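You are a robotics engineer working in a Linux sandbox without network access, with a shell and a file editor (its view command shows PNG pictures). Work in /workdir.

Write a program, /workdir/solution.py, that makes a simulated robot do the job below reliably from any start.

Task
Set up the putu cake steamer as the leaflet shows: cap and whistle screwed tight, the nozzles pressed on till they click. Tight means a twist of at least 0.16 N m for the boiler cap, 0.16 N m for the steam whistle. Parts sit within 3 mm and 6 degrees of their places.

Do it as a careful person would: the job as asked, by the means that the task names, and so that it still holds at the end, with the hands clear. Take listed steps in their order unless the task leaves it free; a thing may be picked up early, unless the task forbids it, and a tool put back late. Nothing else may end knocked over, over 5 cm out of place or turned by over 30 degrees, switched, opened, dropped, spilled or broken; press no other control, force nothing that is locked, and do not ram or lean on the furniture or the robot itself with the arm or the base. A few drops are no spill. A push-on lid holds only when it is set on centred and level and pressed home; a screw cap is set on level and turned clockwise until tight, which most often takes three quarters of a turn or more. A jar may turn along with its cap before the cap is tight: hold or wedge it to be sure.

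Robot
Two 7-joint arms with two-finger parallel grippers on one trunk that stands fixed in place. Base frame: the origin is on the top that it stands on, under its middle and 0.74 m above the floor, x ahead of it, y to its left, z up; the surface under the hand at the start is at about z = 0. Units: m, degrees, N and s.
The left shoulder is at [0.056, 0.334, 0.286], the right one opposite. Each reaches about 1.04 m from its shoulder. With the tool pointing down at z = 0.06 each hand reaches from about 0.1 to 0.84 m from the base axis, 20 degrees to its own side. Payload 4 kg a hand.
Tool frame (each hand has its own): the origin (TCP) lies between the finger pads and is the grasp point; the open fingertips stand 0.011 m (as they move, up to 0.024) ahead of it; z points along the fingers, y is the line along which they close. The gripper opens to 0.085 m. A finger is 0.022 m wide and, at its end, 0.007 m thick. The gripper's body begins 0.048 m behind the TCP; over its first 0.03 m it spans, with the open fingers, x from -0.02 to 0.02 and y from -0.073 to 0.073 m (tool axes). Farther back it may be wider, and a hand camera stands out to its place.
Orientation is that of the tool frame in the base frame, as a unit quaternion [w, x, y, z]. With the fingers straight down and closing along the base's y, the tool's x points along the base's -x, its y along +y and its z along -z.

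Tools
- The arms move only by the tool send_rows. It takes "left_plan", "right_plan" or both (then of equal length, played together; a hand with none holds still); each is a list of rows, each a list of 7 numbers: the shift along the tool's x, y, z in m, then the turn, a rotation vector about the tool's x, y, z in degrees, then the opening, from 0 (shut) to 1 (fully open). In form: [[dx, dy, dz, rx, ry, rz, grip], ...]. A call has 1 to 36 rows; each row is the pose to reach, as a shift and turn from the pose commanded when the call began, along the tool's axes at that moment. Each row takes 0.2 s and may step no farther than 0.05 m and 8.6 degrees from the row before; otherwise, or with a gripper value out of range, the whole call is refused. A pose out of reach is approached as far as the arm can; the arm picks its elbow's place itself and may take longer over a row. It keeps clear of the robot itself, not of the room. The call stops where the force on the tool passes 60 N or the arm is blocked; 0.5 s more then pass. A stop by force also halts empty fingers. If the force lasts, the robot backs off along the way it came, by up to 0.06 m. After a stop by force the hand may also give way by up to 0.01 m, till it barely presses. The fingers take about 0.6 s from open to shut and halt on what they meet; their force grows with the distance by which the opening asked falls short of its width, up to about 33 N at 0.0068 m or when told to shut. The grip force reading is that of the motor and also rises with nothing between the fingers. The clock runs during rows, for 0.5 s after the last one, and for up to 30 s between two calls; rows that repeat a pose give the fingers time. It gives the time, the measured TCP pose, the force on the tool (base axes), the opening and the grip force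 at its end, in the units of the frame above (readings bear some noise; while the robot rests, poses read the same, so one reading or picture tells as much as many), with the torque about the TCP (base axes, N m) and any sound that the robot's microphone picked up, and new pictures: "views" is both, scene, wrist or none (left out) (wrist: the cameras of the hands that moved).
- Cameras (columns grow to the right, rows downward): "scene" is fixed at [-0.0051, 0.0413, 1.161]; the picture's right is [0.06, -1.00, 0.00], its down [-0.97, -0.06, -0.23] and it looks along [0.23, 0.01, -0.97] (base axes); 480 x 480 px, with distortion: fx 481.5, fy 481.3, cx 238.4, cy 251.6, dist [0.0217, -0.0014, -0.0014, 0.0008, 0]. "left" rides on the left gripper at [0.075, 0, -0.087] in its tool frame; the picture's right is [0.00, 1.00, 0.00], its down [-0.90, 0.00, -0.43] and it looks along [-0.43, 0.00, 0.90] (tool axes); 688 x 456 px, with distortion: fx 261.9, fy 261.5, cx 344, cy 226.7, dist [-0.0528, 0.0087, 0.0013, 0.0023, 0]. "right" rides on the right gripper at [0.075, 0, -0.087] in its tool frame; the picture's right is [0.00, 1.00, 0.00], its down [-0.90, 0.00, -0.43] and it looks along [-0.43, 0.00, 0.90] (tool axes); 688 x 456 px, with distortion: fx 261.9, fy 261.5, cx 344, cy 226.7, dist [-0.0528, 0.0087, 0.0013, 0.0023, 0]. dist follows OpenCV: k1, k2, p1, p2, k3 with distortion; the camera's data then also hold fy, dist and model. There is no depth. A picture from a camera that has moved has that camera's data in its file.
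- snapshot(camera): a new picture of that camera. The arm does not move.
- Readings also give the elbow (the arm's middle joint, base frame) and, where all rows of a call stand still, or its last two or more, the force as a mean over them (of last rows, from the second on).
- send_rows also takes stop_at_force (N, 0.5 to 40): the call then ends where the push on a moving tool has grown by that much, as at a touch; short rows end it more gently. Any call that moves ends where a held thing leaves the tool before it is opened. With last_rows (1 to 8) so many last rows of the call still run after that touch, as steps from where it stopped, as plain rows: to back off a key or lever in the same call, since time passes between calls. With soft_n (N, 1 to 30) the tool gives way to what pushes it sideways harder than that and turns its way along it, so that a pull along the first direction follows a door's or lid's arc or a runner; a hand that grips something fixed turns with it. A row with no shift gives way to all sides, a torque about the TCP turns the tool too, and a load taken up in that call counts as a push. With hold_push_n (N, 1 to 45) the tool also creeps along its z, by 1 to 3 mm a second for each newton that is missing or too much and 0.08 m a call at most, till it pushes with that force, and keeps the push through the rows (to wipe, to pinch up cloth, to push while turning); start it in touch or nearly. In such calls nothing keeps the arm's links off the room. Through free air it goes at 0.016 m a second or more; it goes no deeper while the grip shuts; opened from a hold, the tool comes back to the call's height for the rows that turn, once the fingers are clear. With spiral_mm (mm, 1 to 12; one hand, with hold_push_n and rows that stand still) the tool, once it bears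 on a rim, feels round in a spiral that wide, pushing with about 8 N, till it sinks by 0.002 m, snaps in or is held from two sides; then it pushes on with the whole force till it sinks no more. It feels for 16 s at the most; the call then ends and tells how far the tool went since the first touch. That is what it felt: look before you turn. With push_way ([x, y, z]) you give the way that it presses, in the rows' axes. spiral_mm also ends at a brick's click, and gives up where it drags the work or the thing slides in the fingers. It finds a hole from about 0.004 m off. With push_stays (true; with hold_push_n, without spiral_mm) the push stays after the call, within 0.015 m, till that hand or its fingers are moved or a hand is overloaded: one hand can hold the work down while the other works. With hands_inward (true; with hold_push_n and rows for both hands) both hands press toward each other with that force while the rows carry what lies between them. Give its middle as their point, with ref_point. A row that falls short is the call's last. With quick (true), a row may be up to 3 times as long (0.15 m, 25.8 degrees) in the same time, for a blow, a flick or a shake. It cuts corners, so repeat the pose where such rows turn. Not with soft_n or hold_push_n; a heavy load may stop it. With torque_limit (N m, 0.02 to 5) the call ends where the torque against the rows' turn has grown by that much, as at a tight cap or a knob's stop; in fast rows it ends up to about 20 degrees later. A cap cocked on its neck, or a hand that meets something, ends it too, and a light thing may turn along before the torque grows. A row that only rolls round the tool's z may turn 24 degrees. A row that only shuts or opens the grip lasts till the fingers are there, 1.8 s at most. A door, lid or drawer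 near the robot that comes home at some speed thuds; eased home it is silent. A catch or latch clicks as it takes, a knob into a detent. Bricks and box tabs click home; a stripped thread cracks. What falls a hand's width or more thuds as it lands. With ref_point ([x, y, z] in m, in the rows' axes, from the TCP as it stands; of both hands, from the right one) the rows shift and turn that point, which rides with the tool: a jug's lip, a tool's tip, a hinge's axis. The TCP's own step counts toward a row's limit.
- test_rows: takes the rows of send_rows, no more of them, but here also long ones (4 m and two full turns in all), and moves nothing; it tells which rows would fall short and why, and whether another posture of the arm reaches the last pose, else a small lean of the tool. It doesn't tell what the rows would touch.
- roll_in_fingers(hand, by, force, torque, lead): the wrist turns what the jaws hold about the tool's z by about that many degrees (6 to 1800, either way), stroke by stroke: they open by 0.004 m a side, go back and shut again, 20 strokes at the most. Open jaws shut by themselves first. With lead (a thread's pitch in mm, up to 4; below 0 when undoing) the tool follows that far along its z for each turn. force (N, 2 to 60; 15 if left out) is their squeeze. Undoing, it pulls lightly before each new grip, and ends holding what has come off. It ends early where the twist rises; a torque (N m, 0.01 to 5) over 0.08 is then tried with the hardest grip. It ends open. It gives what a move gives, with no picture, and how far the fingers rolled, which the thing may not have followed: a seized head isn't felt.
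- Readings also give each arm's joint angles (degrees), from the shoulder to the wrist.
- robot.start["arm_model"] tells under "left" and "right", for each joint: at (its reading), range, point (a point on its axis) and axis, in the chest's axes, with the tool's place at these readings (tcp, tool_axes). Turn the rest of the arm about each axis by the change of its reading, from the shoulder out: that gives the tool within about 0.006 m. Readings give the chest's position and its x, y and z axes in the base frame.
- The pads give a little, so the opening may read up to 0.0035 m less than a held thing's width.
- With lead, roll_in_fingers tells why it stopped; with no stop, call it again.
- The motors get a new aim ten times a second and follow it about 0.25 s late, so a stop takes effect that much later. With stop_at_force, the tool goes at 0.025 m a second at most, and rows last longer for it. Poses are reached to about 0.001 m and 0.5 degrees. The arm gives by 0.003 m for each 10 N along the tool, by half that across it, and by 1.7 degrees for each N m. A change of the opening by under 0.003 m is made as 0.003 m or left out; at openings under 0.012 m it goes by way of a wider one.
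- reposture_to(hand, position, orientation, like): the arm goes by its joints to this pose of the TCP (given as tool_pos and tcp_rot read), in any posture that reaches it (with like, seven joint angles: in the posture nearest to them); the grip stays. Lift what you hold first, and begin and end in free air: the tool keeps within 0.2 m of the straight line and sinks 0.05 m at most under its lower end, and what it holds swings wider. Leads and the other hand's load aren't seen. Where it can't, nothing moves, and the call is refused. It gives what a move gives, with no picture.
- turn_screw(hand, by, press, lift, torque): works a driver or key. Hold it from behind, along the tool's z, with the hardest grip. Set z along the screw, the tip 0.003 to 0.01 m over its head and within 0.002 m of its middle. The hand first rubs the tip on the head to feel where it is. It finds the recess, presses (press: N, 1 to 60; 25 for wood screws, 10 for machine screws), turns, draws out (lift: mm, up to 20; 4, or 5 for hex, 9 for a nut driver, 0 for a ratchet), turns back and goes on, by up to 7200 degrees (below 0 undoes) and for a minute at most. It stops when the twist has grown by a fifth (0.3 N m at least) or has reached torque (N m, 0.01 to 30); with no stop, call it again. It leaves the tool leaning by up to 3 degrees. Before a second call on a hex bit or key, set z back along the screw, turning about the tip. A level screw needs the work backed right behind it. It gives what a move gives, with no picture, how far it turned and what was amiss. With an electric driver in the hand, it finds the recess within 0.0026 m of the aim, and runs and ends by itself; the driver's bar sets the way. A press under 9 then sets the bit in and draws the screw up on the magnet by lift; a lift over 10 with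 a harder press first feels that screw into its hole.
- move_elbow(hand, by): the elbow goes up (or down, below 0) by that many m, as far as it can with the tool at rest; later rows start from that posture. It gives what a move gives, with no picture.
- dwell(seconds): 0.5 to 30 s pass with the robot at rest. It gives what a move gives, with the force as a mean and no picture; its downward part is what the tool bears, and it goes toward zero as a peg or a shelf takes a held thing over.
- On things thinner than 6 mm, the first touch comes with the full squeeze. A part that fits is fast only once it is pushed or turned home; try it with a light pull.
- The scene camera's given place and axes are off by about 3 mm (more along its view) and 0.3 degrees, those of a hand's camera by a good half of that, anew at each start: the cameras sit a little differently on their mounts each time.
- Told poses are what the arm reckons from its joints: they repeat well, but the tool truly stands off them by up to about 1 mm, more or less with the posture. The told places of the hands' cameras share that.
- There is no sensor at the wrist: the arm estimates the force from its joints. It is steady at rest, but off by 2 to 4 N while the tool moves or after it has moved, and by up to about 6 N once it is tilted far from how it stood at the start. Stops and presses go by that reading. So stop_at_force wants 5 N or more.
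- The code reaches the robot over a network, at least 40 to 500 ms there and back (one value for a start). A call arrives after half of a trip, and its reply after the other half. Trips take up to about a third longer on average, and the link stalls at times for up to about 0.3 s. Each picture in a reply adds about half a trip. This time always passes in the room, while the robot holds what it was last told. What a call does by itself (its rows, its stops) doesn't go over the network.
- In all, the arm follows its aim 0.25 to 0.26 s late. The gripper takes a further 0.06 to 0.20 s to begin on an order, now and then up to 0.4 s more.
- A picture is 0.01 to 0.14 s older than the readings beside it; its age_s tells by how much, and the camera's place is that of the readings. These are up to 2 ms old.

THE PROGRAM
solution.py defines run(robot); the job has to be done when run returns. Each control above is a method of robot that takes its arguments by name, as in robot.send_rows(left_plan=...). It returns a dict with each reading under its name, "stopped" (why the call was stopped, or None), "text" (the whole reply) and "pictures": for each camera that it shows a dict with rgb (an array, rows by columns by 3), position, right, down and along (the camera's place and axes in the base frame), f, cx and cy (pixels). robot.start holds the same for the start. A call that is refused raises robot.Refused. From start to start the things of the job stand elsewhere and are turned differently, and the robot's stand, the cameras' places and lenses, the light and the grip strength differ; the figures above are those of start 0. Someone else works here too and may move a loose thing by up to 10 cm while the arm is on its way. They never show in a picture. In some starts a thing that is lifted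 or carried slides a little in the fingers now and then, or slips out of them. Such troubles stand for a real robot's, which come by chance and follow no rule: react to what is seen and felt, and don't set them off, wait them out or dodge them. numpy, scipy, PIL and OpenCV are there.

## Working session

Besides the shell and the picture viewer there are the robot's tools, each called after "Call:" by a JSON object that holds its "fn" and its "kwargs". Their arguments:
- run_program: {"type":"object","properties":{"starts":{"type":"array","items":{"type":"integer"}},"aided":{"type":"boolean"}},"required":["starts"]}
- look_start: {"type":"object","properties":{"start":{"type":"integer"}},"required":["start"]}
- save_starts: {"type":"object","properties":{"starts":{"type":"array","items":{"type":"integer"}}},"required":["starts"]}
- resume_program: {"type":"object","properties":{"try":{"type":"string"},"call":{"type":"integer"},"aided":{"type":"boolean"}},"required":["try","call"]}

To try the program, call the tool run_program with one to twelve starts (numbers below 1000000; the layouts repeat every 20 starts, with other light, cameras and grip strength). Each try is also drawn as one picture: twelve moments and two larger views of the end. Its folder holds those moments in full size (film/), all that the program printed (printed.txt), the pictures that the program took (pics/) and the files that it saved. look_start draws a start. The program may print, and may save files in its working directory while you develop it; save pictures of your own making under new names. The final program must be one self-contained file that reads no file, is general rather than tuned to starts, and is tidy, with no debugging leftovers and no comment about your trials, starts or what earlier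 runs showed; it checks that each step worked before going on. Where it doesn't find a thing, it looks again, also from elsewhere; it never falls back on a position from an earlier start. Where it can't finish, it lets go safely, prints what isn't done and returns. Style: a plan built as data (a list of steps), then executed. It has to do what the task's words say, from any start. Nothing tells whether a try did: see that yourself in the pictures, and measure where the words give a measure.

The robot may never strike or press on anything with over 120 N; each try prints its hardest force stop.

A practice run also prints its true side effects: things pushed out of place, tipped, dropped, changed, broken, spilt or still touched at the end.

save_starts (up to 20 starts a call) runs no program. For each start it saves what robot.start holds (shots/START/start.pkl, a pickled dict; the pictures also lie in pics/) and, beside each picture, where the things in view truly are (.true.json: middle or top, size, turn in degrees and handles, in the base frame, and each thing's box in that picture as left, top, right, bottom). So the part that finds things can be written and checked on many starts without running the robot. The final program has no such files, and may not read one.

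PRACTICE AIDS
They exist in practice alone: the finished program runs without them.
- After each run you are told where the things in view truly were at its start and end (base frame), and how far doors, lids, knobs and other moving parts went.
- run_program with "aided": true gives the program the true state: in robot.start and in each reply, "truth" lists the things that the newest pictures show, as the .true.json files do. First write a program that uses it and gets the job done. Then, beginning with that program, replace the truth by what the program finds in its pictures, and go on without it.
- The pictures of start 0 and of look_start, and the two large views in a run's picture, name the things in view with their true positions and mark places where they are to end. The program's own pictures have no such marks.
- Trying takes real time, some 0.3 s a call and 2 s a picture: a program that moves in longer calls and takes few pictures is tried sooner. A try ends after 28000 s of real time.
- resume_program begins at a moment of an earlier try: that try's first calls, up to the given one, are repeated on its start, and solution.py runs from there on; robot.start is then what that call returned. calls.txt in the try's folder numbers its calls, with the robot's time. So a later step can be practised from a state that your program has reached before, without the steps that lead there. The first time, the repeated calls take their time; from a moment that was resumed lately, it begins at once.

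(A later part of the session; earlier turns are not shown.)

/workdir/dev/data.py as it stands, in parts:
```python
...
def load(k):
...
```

Call:
{"fn": "run_program", "kwargs": {"starts": [60,61,62,63,64,65,66,67,68,69,70,71], "aided": false}}

```text
start 60: the program ran to its end; ended at 1054 s after 420 calls; force stops 0; side effects: none; picture: runs/036_start60/film.png
truly, at the start (base frame, m): steamer boiler middle [0.27, 0.039, 0.068], turned 96.0 degrees; sieve disc middle [0.106, -0.226, 0.006], turned 60.0 degrees; green bamboo tube middle [0.373, -0.16, 0.042], turned -9.0 degrees; sieve disc middle [0.221, -0.279, 0.01], turned -135.0 degrees; yellow bamboo tube middle [0.303, -0.18, 0.042], turned 23.0 degrees; sieve disc middle [0.284, -0.268, 0.01], turned -177.0 degrees; green bamboo tube middle [0.362, -0.298, 0.042], turned 113.0 degrees; sieve disc middle [0.24, -0.369, 0.01], turned 180.0 degrees; yellow bamboo tube middle [0.298, -0.361, 0.042], turned -174.0 degrees; boiler cap middle [0.412, 0.382, 0.012], turned 109.0 degrees; steam whistle middle [0.379, 0.307, 0.016], turned -112.0 degrees; steam nozzle middle [0.24, 0.44, 0.022], turned 180.0 degrees; steam nozzle middle [0.314, 0.404, 0.022], turned 81.0 degrees; steam nozzle middle [0.24, 0.306, 0.022], turned 180.0 degrees; steam nozzle middle [0.31, 0.239, 0.022], turned 180.0 degrees; steamer leaflet middle [0.596, 0.339, 0.133], turned -88.0 degrees
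truly, at the end (base frame, m): steamer boiler middle [0.27, 0.039, 0.068], turned 95.0 degrees; sieve disc middle [0.308, 0.074, 0.142], turned -30.0 degrees; green bamboo tube middle [0.32, -0.049, 0.174], turned 21.0 degrees; sieve disc middle [0.313, 0.012, 0.142], turned -179.0 degrees; yellow bamboo tube middle [0.313, 0.013, 0.174], turned 68.0 degrees; sieve disc middle [0.32, -0.049, 0.142], turned -175.0 degrees; green bamboo tube middle [0.309, 0.075, 0.174], turned 3.0 degrees; yellow bamboo tube middle [0.304, 0.135, 0.174], turned -174.0 degrees; boiler cap middle [0.231, -0.039, 0.131], turned -10.0 degrees; steam whistle middle [0.218, 0.11, 0.154], turned -164.0 degrees; steam nozzle middle [0.303, 0.136, 0.133], turned 75.0 degrees; steam nozzle middle [0.309, 0.074, 0.133], turned 37.0 degrees; steam nozzle middle [0.314, 0.012, 0.133], turned 120.0 degrees; steam nozzle middle [0.32, -0.05, 0.133], turned 166.0 degrees; white tray middle [0.316, 0.34, 0.007], turned -90.0 degrees; black tray middle [0.315, -0.27, 0.007], turned -90.0 degrees
the steam whistle slipped out of the fingers; looking for it
the green tube slipped out of the fingers; looking for it
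The steamer is set up.

start 61: the program ran to its end; ended at 1016 s after 361 calls; force stops 0; side effects: none; picture: runs/036_start61/film.png
truly, at the start (base frame, m): steamer boiler middle [0.3, 0.043, 0.068], turned 15.0 degrees; sieve disc middle [0.24, -0.171, 0.01], turned 180.0 degrees; green bamboo tube middle [0.307, -0.392, 0.042], turned -20.0 degrees; sieve disc middle [0.267, -0.261, 0.01], turned -94.0 degrees; yellow bamboo tube middle [0.421, -0.346, 0.042], turned 98.0 degrees; sieve disc middle [0.125, -0.265, 0.006], turned -148.0 degrees; green bamboo tube middle [0.449, -0.169, 0.043], turned 90.0 degrees; sieve disc middle [0.252, -0.323, 0.01], turned 175.0 degrees; yellow bamboo tube middle [0.345, -0.232, 0.042], turned -142.0 degrees; boiler cap middle [0.4, 0.252, 0.012], turned -36.0 degrees; steam whistle middle [0.341, 0.398, 0.016], turned -80.0 degrees; steam nozzle middle [0.24, 0.44, 0.022], turned 180.0 degrees; steam nozzle middle [0.317, 0.297, 0.022], turned 166.0 degrees; steam nozzle middle [0.24, 0.306, 0.022], turned 180.0 degrees; steam nozzle middle [0.25, 0.241, 0.022], turned 174.0 degrees; black tray middle [0.315, -0.27, 0.007], turned -90.0 degrees
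truly, at the end (base frame, m): steamer boiler middle [0.3, 0.043, 0.068], turned 15.0 degrees; sieve disc middle [0.221, -0.021, 0.142], turned 180.0 degrees; green bamboo tube middle [0.221, -0.021, 0.174], turned 85.0 degrees; sieve disc middle [0.281, -0.006, 0.142], turned -79.0 degrees; yellow bamboo tube middle [0.4, 0.024, 0.174], turned -172.0 degrees; green bamboo tube middle [0.341, 0.008, 0.174], turned 77.0 degrees; sieve disc middle [0.34, 0.01, 0.142], turned -163.0 degrees; yellow bamboo tube middle [0.28, -0.006, 0.174], turned -82.0 degrees; boiler cap middle [0.216, 0.068, 0.131], turned -70.0 degrees; steam whistle middle [0.361, 0.106, 0.154], turned 58.0 degrees; steam nozzle middle [0.4, 0.026, 0.133], turned 135.0 degrees; steam nozzle middle [0.28, -0.005, 0.133], turned 135.0 degrees; steam nozzle middle [0.34, 0.01, 0.133], turned -167.0 degrees; steam nozzle middle [0.22, -0.021, 0.133], turned 174.0 degrees; white tray middle [0.315, 0.34, 0.007], turned -90.0 degrees; black tray middle [0.314, -0.27, 0.007], turned -90.0 degrees
the fingers missed the green tube; trying again
The steamer is set up.

start 62: the program ran to its end; ended at 868 s after 347 calls; force stops 0; side effects: none; picture: runs/036_start62/film.png
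truly, at the start (base frame, m): steamer boiler middle [0.372, -0.012, 0.068], turned -89.0 degrees; sieve disc middle [0.223, -0.264, 0.01], turned -19.0 degrees; green bamboo tube middle [0.329, -0.358, 0.042], turned -4.0 degrees; sieve disc middle [0.111, -0.236, 0.006], turned 78.0 degrees; yellow bamboo tube middle [0.261, -0.361, 0.042], turned -10.0 degrees; sieve disc middle [0.273, -0.274, 0.01], turned 15.0 degrees; green bamboo tube middle [0.41, -0.406, 0.042], turned -25.0 degrees; sieve disc middle [0.346, -0.241, 0.01], turned 102.0 degrees; yellow bamboo tube middle [0.32, -0.446, 0.042], turned 84.0 degrees; boiler cap middle [0.324, 0.403, 0.012], turned 79.0 degrees; steam whistle middle [0.408, 0.369, 0.016], turned 118.0 degrees; steam nozzle middle [0.24, 0.39, 0.022], turned 180.0 degrees; steam nozzle middle [0.41, 0.265, 0.022], turned 32.0 degrees; steam nozzle middle [0.239, 0.294, 0.022], turned -62.0 degrees; steam nozzle middle [0.323, 0.168, 0.022], turned 73.0 degrees; steamer leaflet middle [0.588, 0.261, 0.133], turned -89.0 degrees
truly, at the end (base frame, m): steamer boiler middle [0.373, -0.011, 0.068], turned -89.0 degrees; sieve disc middle [0.332, -0.043, 0.142], turned 56.0 degrees; green bamboo tube middle [0.331, 0.081, 0.174], turned 11.0 degrees; yellow bamboo tube middle [0.331, 0.019, 0.174], turned 79.0 degrees; sieve disc middle [0.331, 0.019, 0.142], turned 90.0 degrees; green bamboo tube middle [0.332, -0.042, 0.174], turned 49.0 degrees; sieve disc middle [0.33, 0.081, 0.142], turned 118.0 degrees; yellow bamboo tube middle [0.333, -0.104, 0.174], turned 174.0 degrees; boiler cap middle [0.417, 0.064, 0.131], turned 68.0 degrees; steam whistle middle [0.419, -0.086, 0.154], turned 90.0 degrees; steam nozzle middle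 [0.332, -0.105, 0.133], turned -151.0 degrees; steam nozzle middle [0.33, 0.019, 0.133], turned -44.0 degrees; steam nozzle middle [0.331, -0.043, 0.133], turned 42.0 degrees; steam nozzle middle [0.33, 0.081, 0.133], turned 29.0 degrees; black tray middle [0.315, -0.32, 0.007], turned -90.0 degrees; white tray middle [0.315, 0.29, 0.007], turned -90.0 degrees
something is in the way of the green tube; trying again
The steamer is set up.

start 63: the program ran to its end; ended at 900 s after 392 calls; force stops 0; side effects: none; picture: runs/036_start63/film.png
truly, at the start (base frame, m): steamer boiler middle [0.339, -0.012, 0.068], turned -95.0 degrees; sieve disc middle [0.254, -0.263, 0.01], turned 117.0 degrees; green bamboo tube middle [0.401, -0.204, 0.042], turned -21.0 degrees; yellow bamboo tube middle [0.379, -0.358, 0.042], turned -39.0 degrees; sieve disc middle [0.286, -0.336, 0.01], turned 50.0 degrees; green bamboo tube middle [0.4, -0.287, 0.042], turned 180.0 degrees; sieve disc middle [0.313, -0.437, 0.01], turned 154.0 degrees; yellow bamboo tube middle [0.318, -0.245, 0.042], turned 129.0 degrees; boiler cap middle [0.409, 0.431, 0.012], turned -137.0 degrees; steam whistle middle [0.401, 0.179, 0.016], turned -164.0 degrees; steam nozzle middle [0.236, 0.4, 0.022], turned -178.0 degrees; steam nozzle middle [0.309, 0.303, 0.022], turned 158.0 degrees; steam nozzle middle [0.241, 0.266, 0.022], turned -178.0 degrees; steam nozzle middle [0.406, 0.297, 0.022], turned -53.0 degrees; steamer leaflet middle [0.62, 0.243, 0.133], turned -90.0 degrees; black tray middle [0.315, -0.32, 0.007], turned -90.0 degrees
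truly, at the end (base frame, m): steamer boiler middle [0.339, -0.013, 0.068], turned -95.0 degrees; sieve disc middle [0.306, 0.084, 0.142], turned 59.0 degrees; green bamboo tube middle [0.307, 0.085, 0.174], turned 39.0 degrees; yellow bamboo tube middle [0.29, -0.101, 0.174], turned 20.0 degrees; sieve disc middle [0.3, 0.023, 0.142], turned 35.0 degrees; green bamboo tube middle [0.295, -0.039, 0.174], turned -150.0 degrees; yellow bamboo tube middle [0.301, 0.024, 0.174], turned 144.0 degrees; boiler cap middle [0.39, 0.058, 0.131], turned -164.0 degrees; steam whistle middle [0.377, -0.091, 0.154], turned -127.0 degrees; steam nozzle middle [0.289, -0.101, 0.133], turned -167.0 degrees; steam nozzle middle [0.3, 0.022, 0.133], turned 174.0 degrees; steam nozzle middle [0.305, 0.084, 0.133], turned -165.0 degrees; steam nozzle middle [0.294, -0.04, 0.133], turned -113.0 degrees; white tray middle [0.314, 0.302, 0.007], turned -88.0 degrees; black tray middle [0.315, -0.32, 0.007], turned -90.0 degrees
the right arm refused to move: it found no way there; nothing moved; trying again
The steamer is set up.

start 64: the program ran to its end; ended at 783 s after 333 calls; force stops 0; side effects: none; picture: runs/036_start64/film.png
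truly, at the start (base frame, m): steamer boiler middle [0.327, -0.017, 0.068], turned 172.0 degrees; sieve disc middle [0.222, -0.348, 0.01], turned -179.0 degrees; green bamboo tube middle [0.323, -0.263, 0.042], turned -52.0 degrees; sieve disc middle [0.244, -0.269, 0.01], turned 33.0 degrees; yellow bamboo tube middle [0.353, -0.407, 0.042], turned -116.0 degrees; sieve disc middle [0.079, -0.246, 0.006], turned -102.0 degrees; green bamboo tube middle [0.401, -0.266, 0.042], turned 96.0 degrees; sieve disc middle [0.292, -0.381, 0.01], turned 91.0 degrees; yellow bamboo tube middle [0.427, -0.4, 0.042], turned -25.0 degrees; boiler cap middle [0.339, 0.348, 0.012], turned -19.0 degrees; steam whistle middle [0.419, 0.319, 0.016], turned 110.0 degrees; steam nozzle middle [0.239, 0.339, 0.022], turned 147.0 degrees; steam nozzle middle [0.383, 0.484, 0.018], turned 168.0 degrees; steam nozzle middle [0.24, 0.256, 0.022], turned 180.0 degrees; steam nozzle middle [0.381, 0.165, 0.022], turned 147.0 degrees; steamer leaflet middle [0.599, 0.31, 0.133], turned -88.0 degrees
truly, at the end (base frame, m): steamer boiler middle [0.327, -0.017, 0.068], turned 172.0 degrees; sieve disc middle [0.302, 0.029, 0.142], turned 151.0 degrees; green bamboo tube middle [0.301, 0.029, 0.174], turned -53.0 degrees; yellow bamboo tube middle [0.241, 0.039, 0.174], turned -26.0 degrees; sieve disc middle [0.363, 0.021, 0.142], turned -41.0 degrees; green bamboo tube middle [0.424, 0.011, 0.174], turned 127.0 degrees; sieve disc middle [0.241, 0.038, 0.142], turned 76.0 degrees; yellow bamboo tube middle [0.363, 0.021, 0.174], turned 5.0 degrees; boiler cap middle [0.395, -0.073, 0.131], turned -31.0 degrees; steam whistle middle [0.246, -0.051, 0.154], turned 42.0 degrees; steam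 nozzle middle [0.302, 0.029, 0.133], turned 162.0 degrees; steam nozzle middle [0.241, 0.037, 0.133], turned 33.0 degrees; steam nozzle middle [0.363, 0.02, 0.133], turned -150.0 degrees; steam nozzle middle [0.425, 0.011, 0.133], turned 147.0 degrees; black tray middle [0.319, -0.315, 0.007], turned -88.0 degrees; white tray middle [0.315, 0.29, 0.007], turned -90.0 degrees
The steamer is set up.

start 65: the program ran to its end; ended at 1056 s after 376 calls; force stops 0; side effects: none; picture: runs/036_start65/film.png
truly, at the start (base frame, m): steamer boiler middle [0.264, 0.088, 0.068], turned -180.0 degrees; sieve disc middle [0.132, -0.126, 0.006], turned 101.0 degrees; green bamboo tube middle [0.339, -0.18, 0.042], turned 154.0 degrees; sieve disc middle [0.128, -0.221, 0.006], turned 125.0 degrees; yellow bamboo tube middle [0.413, -0.095, 0.042], turned 9.0 degrees; sieve disc middle [0.24, -0.253, 0.01], turned 180.0 degrees; green bamboo tube middle [0.413, -0.172, 0.042], turned -25.0 degrees; sieve disc middle [0.279, -0.32, 0.01], turned 131.0 degrees; yellow bamboo tube middle [0.42, -0.305, 0.042], turned -114.0 degrees; boiler cap middle [0.426, 0.432, 0.012], turned 58.0 degrees; steam whistle middle [0.364, 0.507, 0.019], turned -92.0 degrees; steam nozzle middle [0.244, 0.464, 0.022], turned -66.0 degrees; steam nozzle middle [0.359, 0.274, 0.022], turned -2.0 degrees; steam nozzle middle [0.227, 0.25, 0.023], turned -92.0 degrees; steam nozzle middle [0.332, 0.351, 0.022], turned -150.0 degrees; black tray middle [0.315, -0.22, 0.007], turned -90.0 degrees
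truly, at the end (base frame, m): steamer boiler middle [0.264, 0.087, 0.068], turned -179.0 degrees; green bamboo tube middle [0.234, 0.128, 0.174], turned 170.0 degrees; sieve disc middle [0.296, 0.129, 0.142], turned 63.0 degrees; yellow bamboo tube middle [0.295, 0.129, 0.174], turned 39.0 degrees; green bamboo tube middle [0.357, 0.13, 0.174], turned -13.0 degrees; yellow bamboo tube middle [0.171, 0.128, 0.174], turned -54.0 degrees; boiler cap middle [0.34, 0.043, 0.131], turned -45.0 degrees; steam whistle middle [0.19, 0.041, 0.154], turned 48.0 degrees; steam nozzle middle [0.233, 0.129, 0.133], turned -95.0 degrees; steam nozzle middle [0.357, 0.13, 0.133], turned -2.0 degrees; steam nozzle middle [0.171, 0.128, 0.133], turned -94.0 degrees; steam nozzle middle [0.295, 0.13, 0.133], turned 150.0 degrees; white tray middle [0.32, 0.395, 0.007], turned -92.0 degrees; black tray middle [0.315, -0.22, 0.007], turned -90.0 degrees
the fingers missed the steam nozzle; trying again
The steamer is set up.

start 66: the program ran to its end; ended at 835 s after 344 calls; force stops 0; side effects: none; picture: runs/036_start66/film.png
truly, at the start (base frame, m): steamer boiler middle [0.362, -0.049, 0.068], turned 179.0 degrees; green bamboo tube middle [0.374, -0.307, 0.042], turned 49.0 degrees; sieve disc middle [0.055, -0.227, 0.006], turned 44.0 degrees; yellow bamboo tube middle [0.35, -0.42, 0.042], turned 180.0 degrees; sieve disc middle [0.189, -0.294, 0.01], turned 128.0 degrees; green bamboo tube middle [0.362, -0.235, 0.042], turned -53.0 degrees; sieve disc middle [0.272, -0.274, 0.01], turned -121.0 degrees; yellow bamboo tube middle [0.24, -0.412, 0.042], turned -120.0 degrees; boiler cap middle [0.289, 0.494, 0.008], turned -46.0 degrees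; steam whistle middle [0.317, 0.234, 0.016], turned 36.0 degrees; steam nozzle middle [0.19, 0.39, 0.022], turned 180.0 degrees; steam nozzle middle [0.344, 0.159, 0.022], turned -27.0 degrees; steam nozzle middle [0.19, 0.256, 0.022], turned 180.0 degrees; steam nozzle middle [0.304, 0.319, 0.022], turned -75.0 degrees; steamer leaflet middle [0.554, 0.295, 0.133], turned -87.0 degrees; white tray middle [0.265, 0.29, 0.007], turned -90.0 degrees
truly, at the end (base frame, m): steamer boiler middle [0.362, -0.05, 0.068], turned 179.0 degrees; green bamboo tube middle [0.333, -0.006, 0.174], turned 110.0 degrees; sieve disc middle [0.271, -0.006, 0.142], turned 45.0 degrees; yellow bamboo tube middle [0.396, -0.008, 0.174], turned -135.0 degrees; sieve disc middle [0.332, -0.007, 0.142], turned 83.0 degrees; green bamboo tube middle [0.457, -0.009, 0.174], turned 8.0 degrees; yellow bamboo tube middle [0.272, -0.005, 0.174], turned -90.0 degrees; boiler cap middle [0.436, -0.096, 0.131], turned -166.0 degrees; steam whistle middle [0.286, -0.094, 0.154], turned 68.0 degrees; steam nozzle middle [0.27, -0.006, 0.133], turned 165.0 degrees; steam nozzle middle [0.456, -0.009, 0.133], turned -88.0 degrees; steam nozzle middle [0.394, -0.008, 0.133], turned -151.0 degrees; steam nozzle middle [0.332, -0.007, 0.133], turned -76.0 degrees; black tray middle [0.265, -0.32, 0.007], turned -90.0 degrees; white tray middle [0.265, 0.29, 0.007], turned -90.0 degrees
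The steamer is set up.

start 67: the program ran to its end; ended at 882 s after 362 calls; force stops 0; side effects: none; picture: runs/036_start67/film.png
truly, at the start (base frame, m): steamer boiler middle [0.258, 0.014, 0.068], turned -178.0 degrees; sieve disc middle [0.19, -0.171, 0.01], turned 180.0 degrees; green bamboo tube middle [0.297, -0.217, 0.042], turned 21.0 degrees; sieve disc middle [0.172, -0.239, 0.01], turned -92.0 degrees; yellow bamboo tube middle [0.286, -0.292, 0.042], turned 99.0 degrees; sieve disc middle [0.064, -0.225, 0.006], turned -146.0 degrees; green bamboo tube middle [0.376, -0.159, 0.042], turned -71.0 degrees; sieve disc middle [0.284, -0.357, 0.01], turned -107.0 degrees; yellow bamboo tube middle [0.194, -0.379, 0.042], turned -119.0 degrees; boiler cap middle [0.33, 0.471, 0.012], turned -16.0 degrees; steam whistle middle [0.252, 0.482, 0.016], turned 170.0 degrees; steam nozzle middle [0.193, 0.221, 0.022], turned 9.0 degrees; steam nozzle middle [0.359, 0.241, 0.022], turned 15.0 degrees; steam nozzle middle [0.189, 0.446, 0.022], turned 164.0 degrees; steam nozzle middle [0.251, 0.313, 0.022], turned 146.0 degrees; steamer leaflet middle [0.557, 0.307, 0.133], turned -87.0 degrees
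truly, at the end (base frame, m): steamer boiler middle [0.258, 0.014, 0.068], turned -178.0 degrees; green bamboo tube middle [0.349, 0.058, 0.174], turned 96.0 degrees; yellow bamboo tube middle [0.287, 0.056, 0.174], turned 128.0 degrees; sieve disc middle [0.225, 0.054, 0.142], turned -161.0 degrees; green bamboo tube middle [0.225, 0.054, 0.174], turned -26.0 degrees; sieve disc middle [0.163, 0.052, 0.142], turned -61.0 degrees; yellow bamboo tube middle [0.163, 0.052, 0.174], turned -135.0 degrees; boiler cap middle [0.334, -0.028, 0.131], turned -75.0 degrees; steam whistle middle [0.184, -0.034, 0.154], turned 1.0 degrees; steam nozzle middle [0.287, 0.057, 0.133], turned 24.0 degrees; steam nozzle middle [0.349, 0.059, 0.133], turned 15.0 degrees; steam nozzle middle [0.163, 0.052, 0.133], turned -165.0 degrees; steam nozzle middle [0.225, 0.055, 0.133], turned 146.0 degrees; white tray middle [0.269, 0.355, 0.007], turned -89.0 degrees; black tray middle [0.262, -0.269, 0.007], turned -92.0 degrees
The steamer is set up.

start 68: the program ran to its end; ended at 897 s after 398 calls; force stops 0; side effects: none; picture: runs/036_start68/film.png
truly, at the start (base frame, m): steamer boiler middle [0.334, -0.07, 0.068], turned -179.0 degrees; sieve disc middle [0.139, -0.299, 0.006], turned -157.0 degrees; green bamboo tube middle [0.378, -0.278, 0.042], turned 10.0 degrees; sieve disc middle [0.219, -0.312, 0.01], turned 95.0 degrees; yellow bamboo tube middle [0.355, -0.418, 0.042], turned -92.0 degrees; sieve disc middle [0.272, -0.371, 0.01], turned 150.0 degrees; green bamboo tube middle [0.416, -0.363, 0.042], turned 24.0 degrees; sieve disc middle [0.268, -0.477, 0.01], turned -176.0 degrees; yellow bamboo tube middle [0.368, -0.495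, 0.042], turned 174.0 degrees; boiler cap middle [0.406, 0.27, 0.012], turned 64.0 degrees; steam whistle middle [0.301, 0.427, 0.012], turned 167.0 degrees; steam nozzle middle [0.24, 0.34, 0.022], turned 180.0 degrees; steam nozzle middle [0.397, 0.404, 0.019], turned -50.0 degrees; steam nozzle middle [0.236, 0.116, 0.022], turned 70.0 degrees; steam nozzle middle [0.386, 0.114, 0.022], turned 51.0 degrees; steamer leaflet middle [0.603, 0.165, 0.133], turned -91.0 degrees
truly, at the end (base frame, m): steamer boiler middle [0.334, -0.071, 0.068], turned -179.0 degrees; sieve disc middle [0.365, -0.028, 0.142], turned 172.0 degrees; green bamboo tube middle [0.427, -0.027, 0.174], turned 0.0 degrees; yellow bamboo tube middle [0.365, -0.028, 0.174], turned -17.0 degrees; sieve disc middle [0.301, -0.029, 0.142], turned 150.0 degrees; green bamboo tube middle [0.301, -0.028, 0.174], turned 114.0 degrees; sieve disc middle [0.239, -0.031, 0.142], turned -104.0 degrees; yellow bamboo tube middle [0.239, -0.03, 0.174], turned -51.0 degrees; boiler cap middle [0.41, -0.114, 0.131], turned 79.0 degrees; steam whistle middle [0.26, -0.117, 0.154], turned 5.0 degrees; steam nozzle middle [0.302, -0.029, 0.133], turned -150.0 degrees; steam nozzle middle [0.24, -0.031, 0.133], turned -81.0 degrees; steam nozzle middle [0.364, -0.028, 0.133], turned 10.0 degrees; steam nozzle middle [0.426, -0.027, 0.133], turned 23.0 degrees; black tray middle [0.336, -0.373, 0.007], turned -86.0 degrees; white tray middle [0.315, 0.24, 0.007], turned -90.0 degrees
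the sieve disc slipped out of the fingers; looking for it
The steamer is set up.

start 69: the program ran to its end; ended at 932 s after 358 calls; force stops 0; side effects: none; picture: runs/036_start69/film.png
truly, at the start (base frame, m): steamer boiler middle [0.241, 0.091, 0.068], turned -175.0 degrees; sieve disc middle [0.227, -0.152, 0.01], turned 31.0 degrees; green bamboo tube middle [0.405, -0.128, 0.042], turned 162.0 degrees; sieve disc middle [0.123, -0.186, 0.006], turned -160.0 degrees; yellow bamboo tube middle [0.426, -0.343, 0.042], turned 180.0 degrees; sieve disc middle [0.198, -0.254, 0.01], turned 15.0 degrees; green bamboo tube middle [0.317, -0.286, 0.042], turned 127.0 degrees; sieve disc middle [0.321, -0.118, 0.01], turned 159.0 degrees; yellow bamboo tube middle [0.331, -0.201, 0.042], turned 107.0 degrees; boiler cap middle [0.351, 0.504, 0.012], turned -140.0 degrees; steam whistle middle [0.422, 0.377, 0.016], turned -92.0 degrees; steam nozzle middle [0.24, 0.49, 0.022], turned 180.0 degrees; steam nozzle middle [0.284, 0.381, 0.022], turned -157.0 degrees; steam nozzle middle [0.245, 0.294, 0.022], turned 176.0 degrees; steam nozzle middle [0.395, 0.266, 0.022], turned -40.0 degrees; steamer leaflet middle [0.584, 0.31, 0.133], turned -88.0 degrees
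truly, at the end (base frame, m): steamer boiler middle [0.241, 0.091, 0.068], turned -175.0 degrees; green bamboo tube middle [0.331, 0.139, 0.174], turned 162.0 degrees; sieve disc middle [0.268, 0.134, 0.142], turned 125.0 degrees; yellow bamboo tube middle [0.144, 0.123, 0.174], turned -90.0 degrees; green bamboo tube middle [0.207, 0.129, 0.174], turned 157.0 degrees; yellow bamboo tube middle [0.268, 0.134, 0.174], turned 151.0 degrees; boiler cap middle [0.32, 0.052, 0.131], turned 113.0 degrees; steam whistle middle [0.17, 0.039, 0.154], turned -61.0 degrees; steam nozzle middle [0.145, 0.124, 0.133], turned 105.0 degrees; steam nozzle middle [0.206, 0.13, 0.133], turned 174.0 degrees; steam nozzle middle [0.268, 0.135, 0.133], turned 176.0 degrees; steam nozzle middle [0.33, 0.14, 0.133], turned -25.0 degrees; white tray middle [0.315, 0.39, 0.007], turned -90.0 degrees; black tray middle [0.315, -0.22, 0.007], turned -90.0 degrees
the fingers missed the boiler cap; trying again
The steamer is set up.

start 70: the program ran to its end; ended at 887 s after 339 calls; force stops 0; side effects: none; picture: runs/036_start70/film.png
truly, at the start (base frame, m): steamer boiler middle [0.24, 0.063, 0.068], turned -7.0 degrees; sieve disc middle [0.09, -0.167, 0.006], turned 121.0 degrees; green bamboo tube middle [0.284, -0.105, 0.042], turned 127.0 degrees; sieve disc middle [0.208, -0.181, 0.01], turned -13.0 degrees; yellow bamboo tube middle [0.39, -0.234, 0.042], turned -116.0 degrees; sieve disc middle [0.289, -0.168, 0.01], turned 104.0 degrees; green bamboo tube middle [0.312, -0.254, 0.042], turned 33.0 degrees; sieve disc middle [0.236, -0.301, 0.01], turned -79.0 degrees; yellow bamboo tube middle [0.302, -0.336, 0.042], turned -150.0 degrees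; boiler cap middle [0.407, 0.395, 0.012], turned 69.0 degrees; steam whistle middle [0.398, 0.589, 0.012], turned 72.0 degrees; steam nozzle middle [0.24, 0.49, 0.022], turned 180.0 degrees; steam nozzle middle [0.293, 0.57, 0.018], turned -49.0 degrees; steam nozzle middle [0.24, 0.356, 0.022], turned 180.0 degrees; steam nozzle middle [0.424, 0.306, 0.022], turned 103.0 degrees; steamer leaflet middle [0.57, 0.448, 0.133], turned -89.0 degrees
truly, at the end (base frame, m): steamer boiler middle [0.24, 0.063, 0.068], turned -6.0 degrees; sieve disc middle [0.328, 0.01, 0.142], turned 46.0 degrees; green bamboo tube middle [0.141, 0.032, 0.174], turned 172.0 degrees; sieve disc middle [0.142, 0.032, 0.142], turned -29.0 degrees; yellow bamboo tube middle [0.204, 0.025, 0.174], turned -86.0 degrees; sieve disc middle [0.204, 0.025, 0.142], turned 119.0 degrees; green bamboo tube middle [0.265, 0.019, 0.174], turned 26.0 degrees; yellow bamboo tube middle [0.327, 0.01, 0.174], turned -135.0 degrees; boiler cap middle [0.171, 0.116, 0.131], turned -19.0 degrees; steam whistle middle [0.32, 0.099, 0.154], turned 53.0 degrees; steam nozzle middle [0.266, 0.018, 0.133], turned 121.0 degrees; steam nozzle middle [0.328, 0.011, 0.133], turned 177.0 degrees; steam nozzle middle [0.143, 0.032, 0.133], turned 166.0 degrees; steam nozzle middle [0.205, 0.025, 0.133], turned 73.0 degrees; white tray middle [0.315, 0.39, 0.007], turned -90.0 degrees; black tray middle [0.315, -0.22, 0.007], turned -90.0 degrees
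The steamer is set up.

start 71: the program ran to its end; ended at 1003 s after 380 calls; force stops 0; side effects: none; picture: runs/036_start71/film.png
truly, at the start (base frame, m): steamer boiler middle [0.34, 0.085, 0.068], turned -90.0 degrees; sieve disc middle [0.119, -0.156, 0.006], turned -17.0 degrees; green bamboo tube middle [0.384, -0.195, 0.042], turned -130.0 degrees; sieve disc middle [0.242, -0.15, 0.01], turned 28.0 degrees; yellow bamboo tube middle [0.242, -0.339, 0.042], turned 112.0 degrees; sieve disc middle [0.1, -0.23, 0.006], turned -114.0 degrees; green bamboo tube middle [0.345, -0.293, 0.042], turned -44.0 degrees; sieve disc middle [0.322, -0.127, 0.01], turned -12.0 degrees; yellow bamboo tube middle [0.312, -0.207, 0.042], turned -132.0 degrees; boiler cap middle [0.424, 0.512, 0.012], turned -81.0 degrees; steam whistle middle [0.424, 0.342, 0.016], turned -94.0 degrees; steam nozzle middle [0.24, 0.49, 0.022], turned 180.0 degrees; steam nozzle middle [0.342, 0.423, 0.022], turned -154.0 degrees; steam nozzle middle [0.243, 0.392, 0.022], turned -12.0 degrees; steam nozzle middle [0.403, 0.26, 0.022], turned -52.0 degrees; steamer leaflet middle [0.574, 0.404, 0.133], turned -90.0 degrees
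truly, at the end (base frame, m): steamer boiler middle [0.34, 0.085, 0.068], turned -90.0 degrees; green bamboo tube middle [0.298, 0.177, 0.174], turned -131.0 degrees; yellow bamboo tube middle [0.298, -0.007, 0.174], turned -158.0 degrees; sieve disc middle [0.298, -0.008, 0.142], turned 156.0 degrees; green bamboo tube middle [0.299, 0.054, 0.174], turned 46.0 degrees; yellow bamboo tube middle [0.298, 0.118, 0.174], turned -57.0 degrees; boiler cap middle [0.385, 0.16, 0.131], turned -154.0 degrees; steam whistle middle [0.385, 0.01, 0.154], turned -148.0 degrees; steam nozzle middle [0.298, -0.008, 0.133], turned -179.0 degrees; steam nozzle middle [0.298, 0.054, 0.133], turned 151.0 degrees; steam nozzle middle [0.298, 0.116, 0.133], turned -85.0 degrees; steam nozzle middle [0.298, 0.178, 0.133], turned -151.0 degrees; white tray middle [0.315, 0.39, 0.007], turned -90.0 degrees; black tray middle [0.325, -0.228, 0.007], turned -87.0 degrees
the steam nozzle slipped out of the fingers; looking for it
The steamer is set up.
```

```bash
cd /workdir; ls dev | tr '\n' ' '; echo; ls runs/036_start60 runs/036_start60/film; ls runs/036_start60/pics | tail -8; tail -25 runs/036_start60/calls.txt | cut -c1-220; cat runs/036_start60/printed.txt
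```

```text
bak base.py cover.py data.py dbg.py ex1.py ex10.py ex11.py ex2.py ex3.py ex3b.py ex4.py ex5.py ex6.py ex7.py ex8.py ex9.py fake.py fake2.py final.py inj.py kin0.py learn_boiler.py learn_grip.py lib.py m1_geo.py m2_view.py m3_shapes.py m4_arm.py m5_room.py m6_hand.py m7_job.py mk.sh mkres.py mkset.py res.py rv.py slides.py t_a.py t_case.py t_disc.py t_edge.py t_edge2.py t_face.py t_find.py t_hem.py t_inv.py t_inv2.py t_inv3.py t_inv4.py t_inv5.py t_pin.py t_slide.py t_slide2.py t_sv.py t_sv2.py tools.py vh.py x_.py 
runs/036_start60:
calls.txt
film
film.png
pics
printed.txt
solution.py

runs/036_start60/film:
00_0s.png
01_56s.png
02_93s.png
03_138s.png
04_187s.png
05_244s.png
06_339s.png
07_438s.png
08_547s.png
09_678s.png
10_934s.png
11_1054s.png
462_left.json
462_left.png
465_left.json
465_left.png
466_left.json
466_left.png
467_left.json
467_left.png
395 1008.6 s send_rows
396 1014.4 s reposture_to
397 1016.2 s reposture_to
398 1016.5 s snapshot
399 1018.1 s send_rows
400 1019.6 s send_rows
401 1023.0 s send_rows
402 1024.5 s send_rows
403 1026.3 s send_rows
404 1026.5 s snapshot
405 1030.3 s reposture_to
406 1033.3 s reposture_to
407 1033.6 s snapshot
408 1034.0 s snapshot
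409 1035.6 s send_rows
410 1038.6 s reposture_to
411 1041.8 s reposture_to
412 1042.0 s snapshot
413 1042.5 s snapshot
414 1045.8 s reposture_to
415 1048.9 s reposture_to
416 1049.1 s snapshot
417 1049.6 s snapshot
418 1050.1 s snapshot
419 1053.4 s reposture_to
the steam whistle slipped out of the fingers; looking for it
the green tube slipped out of the fingers; looking for it
The steamer is set up.
```

View /workdir/runs/036_start71/film.png

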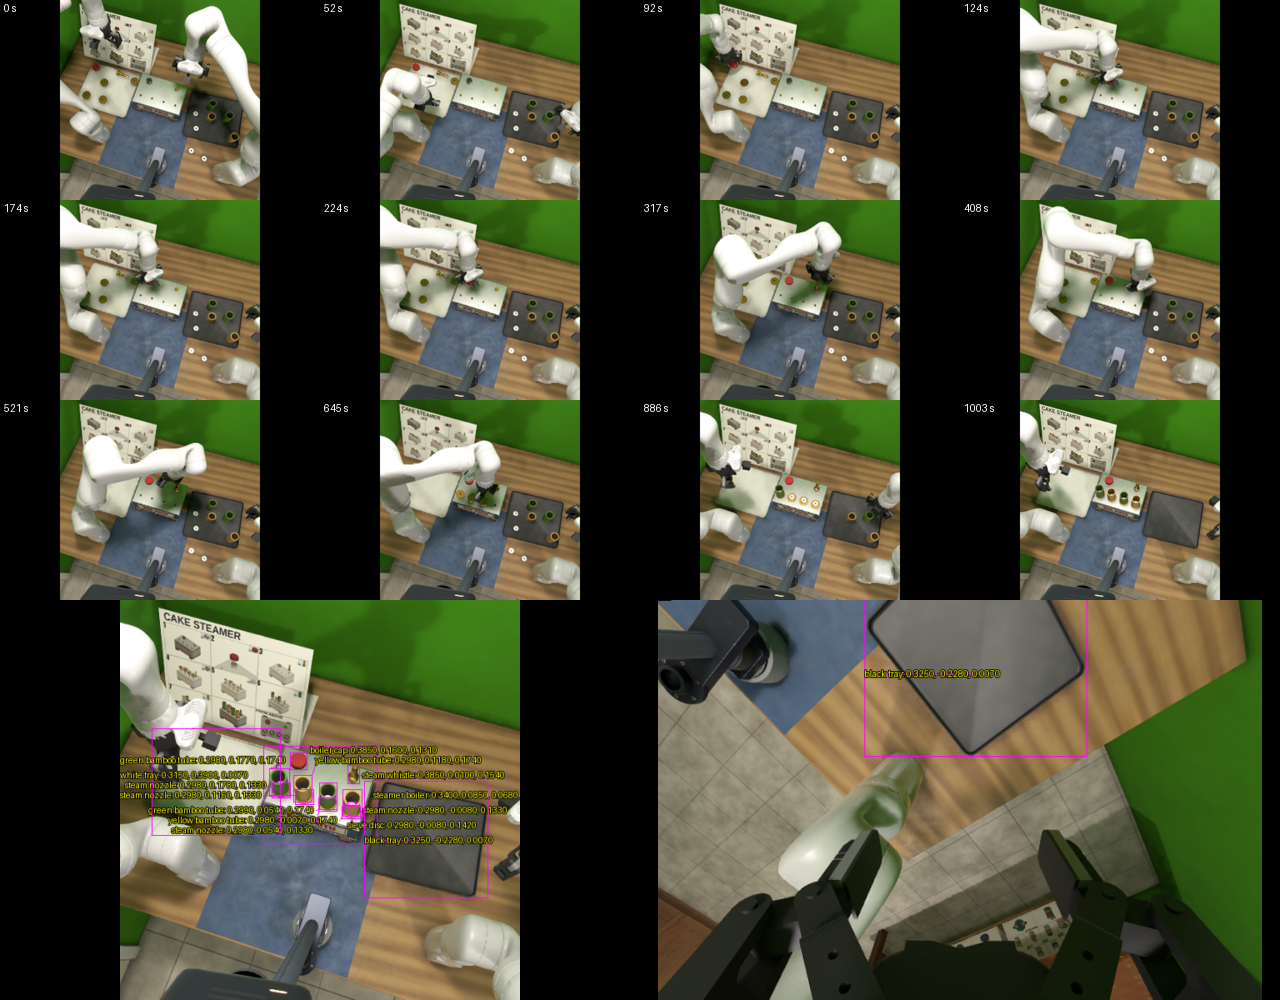

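```bash
cd /workdir; cat > dev/chk36.py <<'EOF'
import numpy as np, json, glob, cv2
# end truth as reported: boiler (x, y, yaw), cap, whistle, nozzles, discs, green, yellow
T = {
60: ((.27,.039,95),(.231,-.039),(.218,.11),[(.303,.136),(.309,.074),(.314,.012),(.32,-.05)],[(.308,.074),(.313,.012),(.32,-.049)],[(.32,-.049),(.309,.075)],[(.313,.013),(.304,.135)]),
61: ((.3,.043,15),(.216,.068),(.361,.106),[(.4,.026),(.28,-.005),(.34,.01),(.22,-.021)],[(.221,-.021),(.281,-.006),(.34,.01)],[(.221,-.021),(.341,.008)],[(.4,.024),(.28,-.006)]),
62: ((.373,-.011,-89),(.417,.064),(.419,-.086),[(.332,-.105),(.33,.019),(.331,-.043),(.33,.081)],[(.332,-.043),(.331,.019),(.33,.081)],[(.331,.081),(.332,-.042)],[(.331,.019),(.333,-.104)]),
63: ((.339,-.013,-95),(.39,.058),(.377,-.091),[(.289,-.101),(.3,.022),(.305,.084),(.294,-.04)],[(.306,.084),(.3,.023)],[(.307,.085),(.295,-.039)],[(.29,-.101),(.301,.024)]),
64: ((.327,-.017,172),(.395,-.073),(.246,-.051),[(.302,.029),(.241,.037),(.363,.02),(.425,.011)],[(.302,.029),(.363,.021),(.241,.038)],[(.301,.029),(.424,.011)],[(.241,.039),(.363,.021)]),
65: ((.264,.087,-179),(.34,.043),(.19,.041),[(.233,.129),(.357,.13),(.171,.128),(.295,.13)],[(.296,.129)],[(.234,.128),(.357,.13)],[(.295,.129),(.171,.128)]),
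66: ((.362,-.05,179),(.436,-.096),(.286,-.094),[(.27,-.006),(.456,-.009),(.394,-.008),(.332,-.007)],[(.271,-.006),(.332,-.007)],[(.333,-.006),(.457,-.009)],[(.396,-.008),(.272,-.005)]),
67: ((.258,.014,-178),(.334,-.028),(.184,-.034),[(.287,.057),(.349,.059),(.163,.052),(.225,.055)],[(.225,.054),(.163,.052)],[(.349,.058),(.225,.054)],[(.287,.056),(.163,.052)]),
68: ((.334,-.071,-179),(.41,-.114),(.26,-.117),[(.302,-.029),(.24,-.031),(.364,-.028),(.426,-.027)],[(.365,-.028),(.301,-.029),(.239,-.031)],[(.427,-.027),(.301,-.028)],[(.365,-.028),(.239,-.03)]),
69: ((.241,.091,-175),(.32,.052),(.17,.039),[(.145,.124),(.206,.13),(.268,.135),(.33,.14)],[(.268,.134)],[(.331,.139),(.207,.129)],[(.144,.123),(.268,.134)]),
70: ((.24,.063,-6),(.171,.116),(.32,.099),[(.266,.018),(.328,.011),(.143,.032),(.205,.025)],[(.328,.01),(.142,.032),(.204,.025)],[(.141,.032),(.265,.019)],[(.204,.025),(.327,.01)]),
71: ((.34,.085,-90),(.385,.16),(.385,.01),[(.298,-.008),(.298,.054),(.298,.116),(.298,.178)],[(.298,-.008)],[(.298,.177),(.299,.054)],[(.298,-.007),(.298,.118)]),
}
S = np.array([(-.075,.045),(.075,.045),(-.093,-.042),(-.031,-.042),(.031,-.042),(.093,-.042)])
tiles=[]
for s,(b,cap,wh,no,di,gr,ye) in T.items():
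    best=None
    for d in np.linspace(-.5,.5,21):
        a=np.radians(b[2]+d); R=np.array([[np.cos(a),-np.sin(a)],[np.sin(a),np.cos(a)]])
        P=np.array(b[:2])+S@R.T
        e=sum(np.min(np.linalg.norm(P-np.array(q),axis=1))**2 for q in [cap,wh]+no)
        if best is None or e<best[0]: best=(e,P)
    P=best[1]
    f=lambda qs,idx:max(np.min(np.linalg.norm(P[idx]-np.array(q),axis=1)) for q in qs)*1e3
    print(s,"cap %.1f whistle %.1f nozzles %.1f discs(%d) %.1f green %.1f yellow %.1f"%(f([cap],[0]),f([wh],[1]),f(no,[2,3,4,5]),len(di),f(di,[2,3,4,5]),f(gr,[2,4]),f(ye,[3,5])))
    # for every stub, the last picture that looks down into its tube most steeply
    js=sorted(glob.glob(f'runs/036_start{s}/pics/*.json'),key=lambda p:int(p.split('/')[-1].split('_')[0]))
    js=[j for j in js if 'scene' not in j and 'true' not in j]
    if s==60: print(json.load(open(js[-1])).keys(), len(js))
EOF
python dev/chk36.py; cat runs/036_start60/pics/467_left.json
```

```text
60 cap 1.1 whistle 0.6 nozzles 0.9 discs(3) 1.6 green 1.4 yellow 2.0
dict_keys(['position', 'right', 'down', 'along', 'f', 'cx', 'cy', 'fy', 'dist', 'model', 'age_s']) 98
61 cap 0.2 whistle 0.7 nozzles 0.7 discs(3) 0.8 green 2.2 yellow 1.7
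62 cap 0.6 whistle 0.6 nozzles 0.7 discs(3) 0.7 green 1.3 yellow 0.9
63 cap 0.6 whistle 0.7 nozzles 0.9 discs(2) 1.4 green 2.3 yellow 2.6
64 cap 0.8 whistle 0.4 nozzles 0.8 discs(3) 1.0 green 1.3 yellow 1.2
65 cap 0.5 whistle 0.5 nozzles 0.8 discs(1) 1.5 green 1.6 yellow 0.6
66 cap 0.4 whistle 0.4 nozzles 0.7 discs(2) 1.3 green 1.9 yellow 2.6
67 cap 0.7 whistle 0.8 nozzles 0.6 discs(2) 0.9 green 1.6 yellow 1.2
68 cap 0.4 whistle 0.6 nozzles 0.7 discs(3) 1.3 green 2.0 yellow 1.5
69 cap 0.8 whistle 0.7 nozzles 0.9 discs(1) 1.6 green 2.2 yellow 1.9
70 cap 0.5 whistle 0.4 nozzles 0.6 discs(3) 0.9 green 1.9 yellow 1.0
71 cap 0.0 whistle 0.0 nozzles 0.0 discs(1) 0.0 green 1.0 yellow 2.0
{"position": [0.3433, 0.0131, 0.3296], "right": [-0.8666, -0.4991, -0.0016], "down": [-0.4767, 0.8269, 0.2985], "along": [-0.1476, 0.2595, -0.9544], "f": 261.9, "cx": 344.0, "cy": 226.7, "fy": 261.5, "dist": [-0.0528, 0.0087, 0.0013, 0.0023, 0], "model": "radial", "age_s": 0.033}
```

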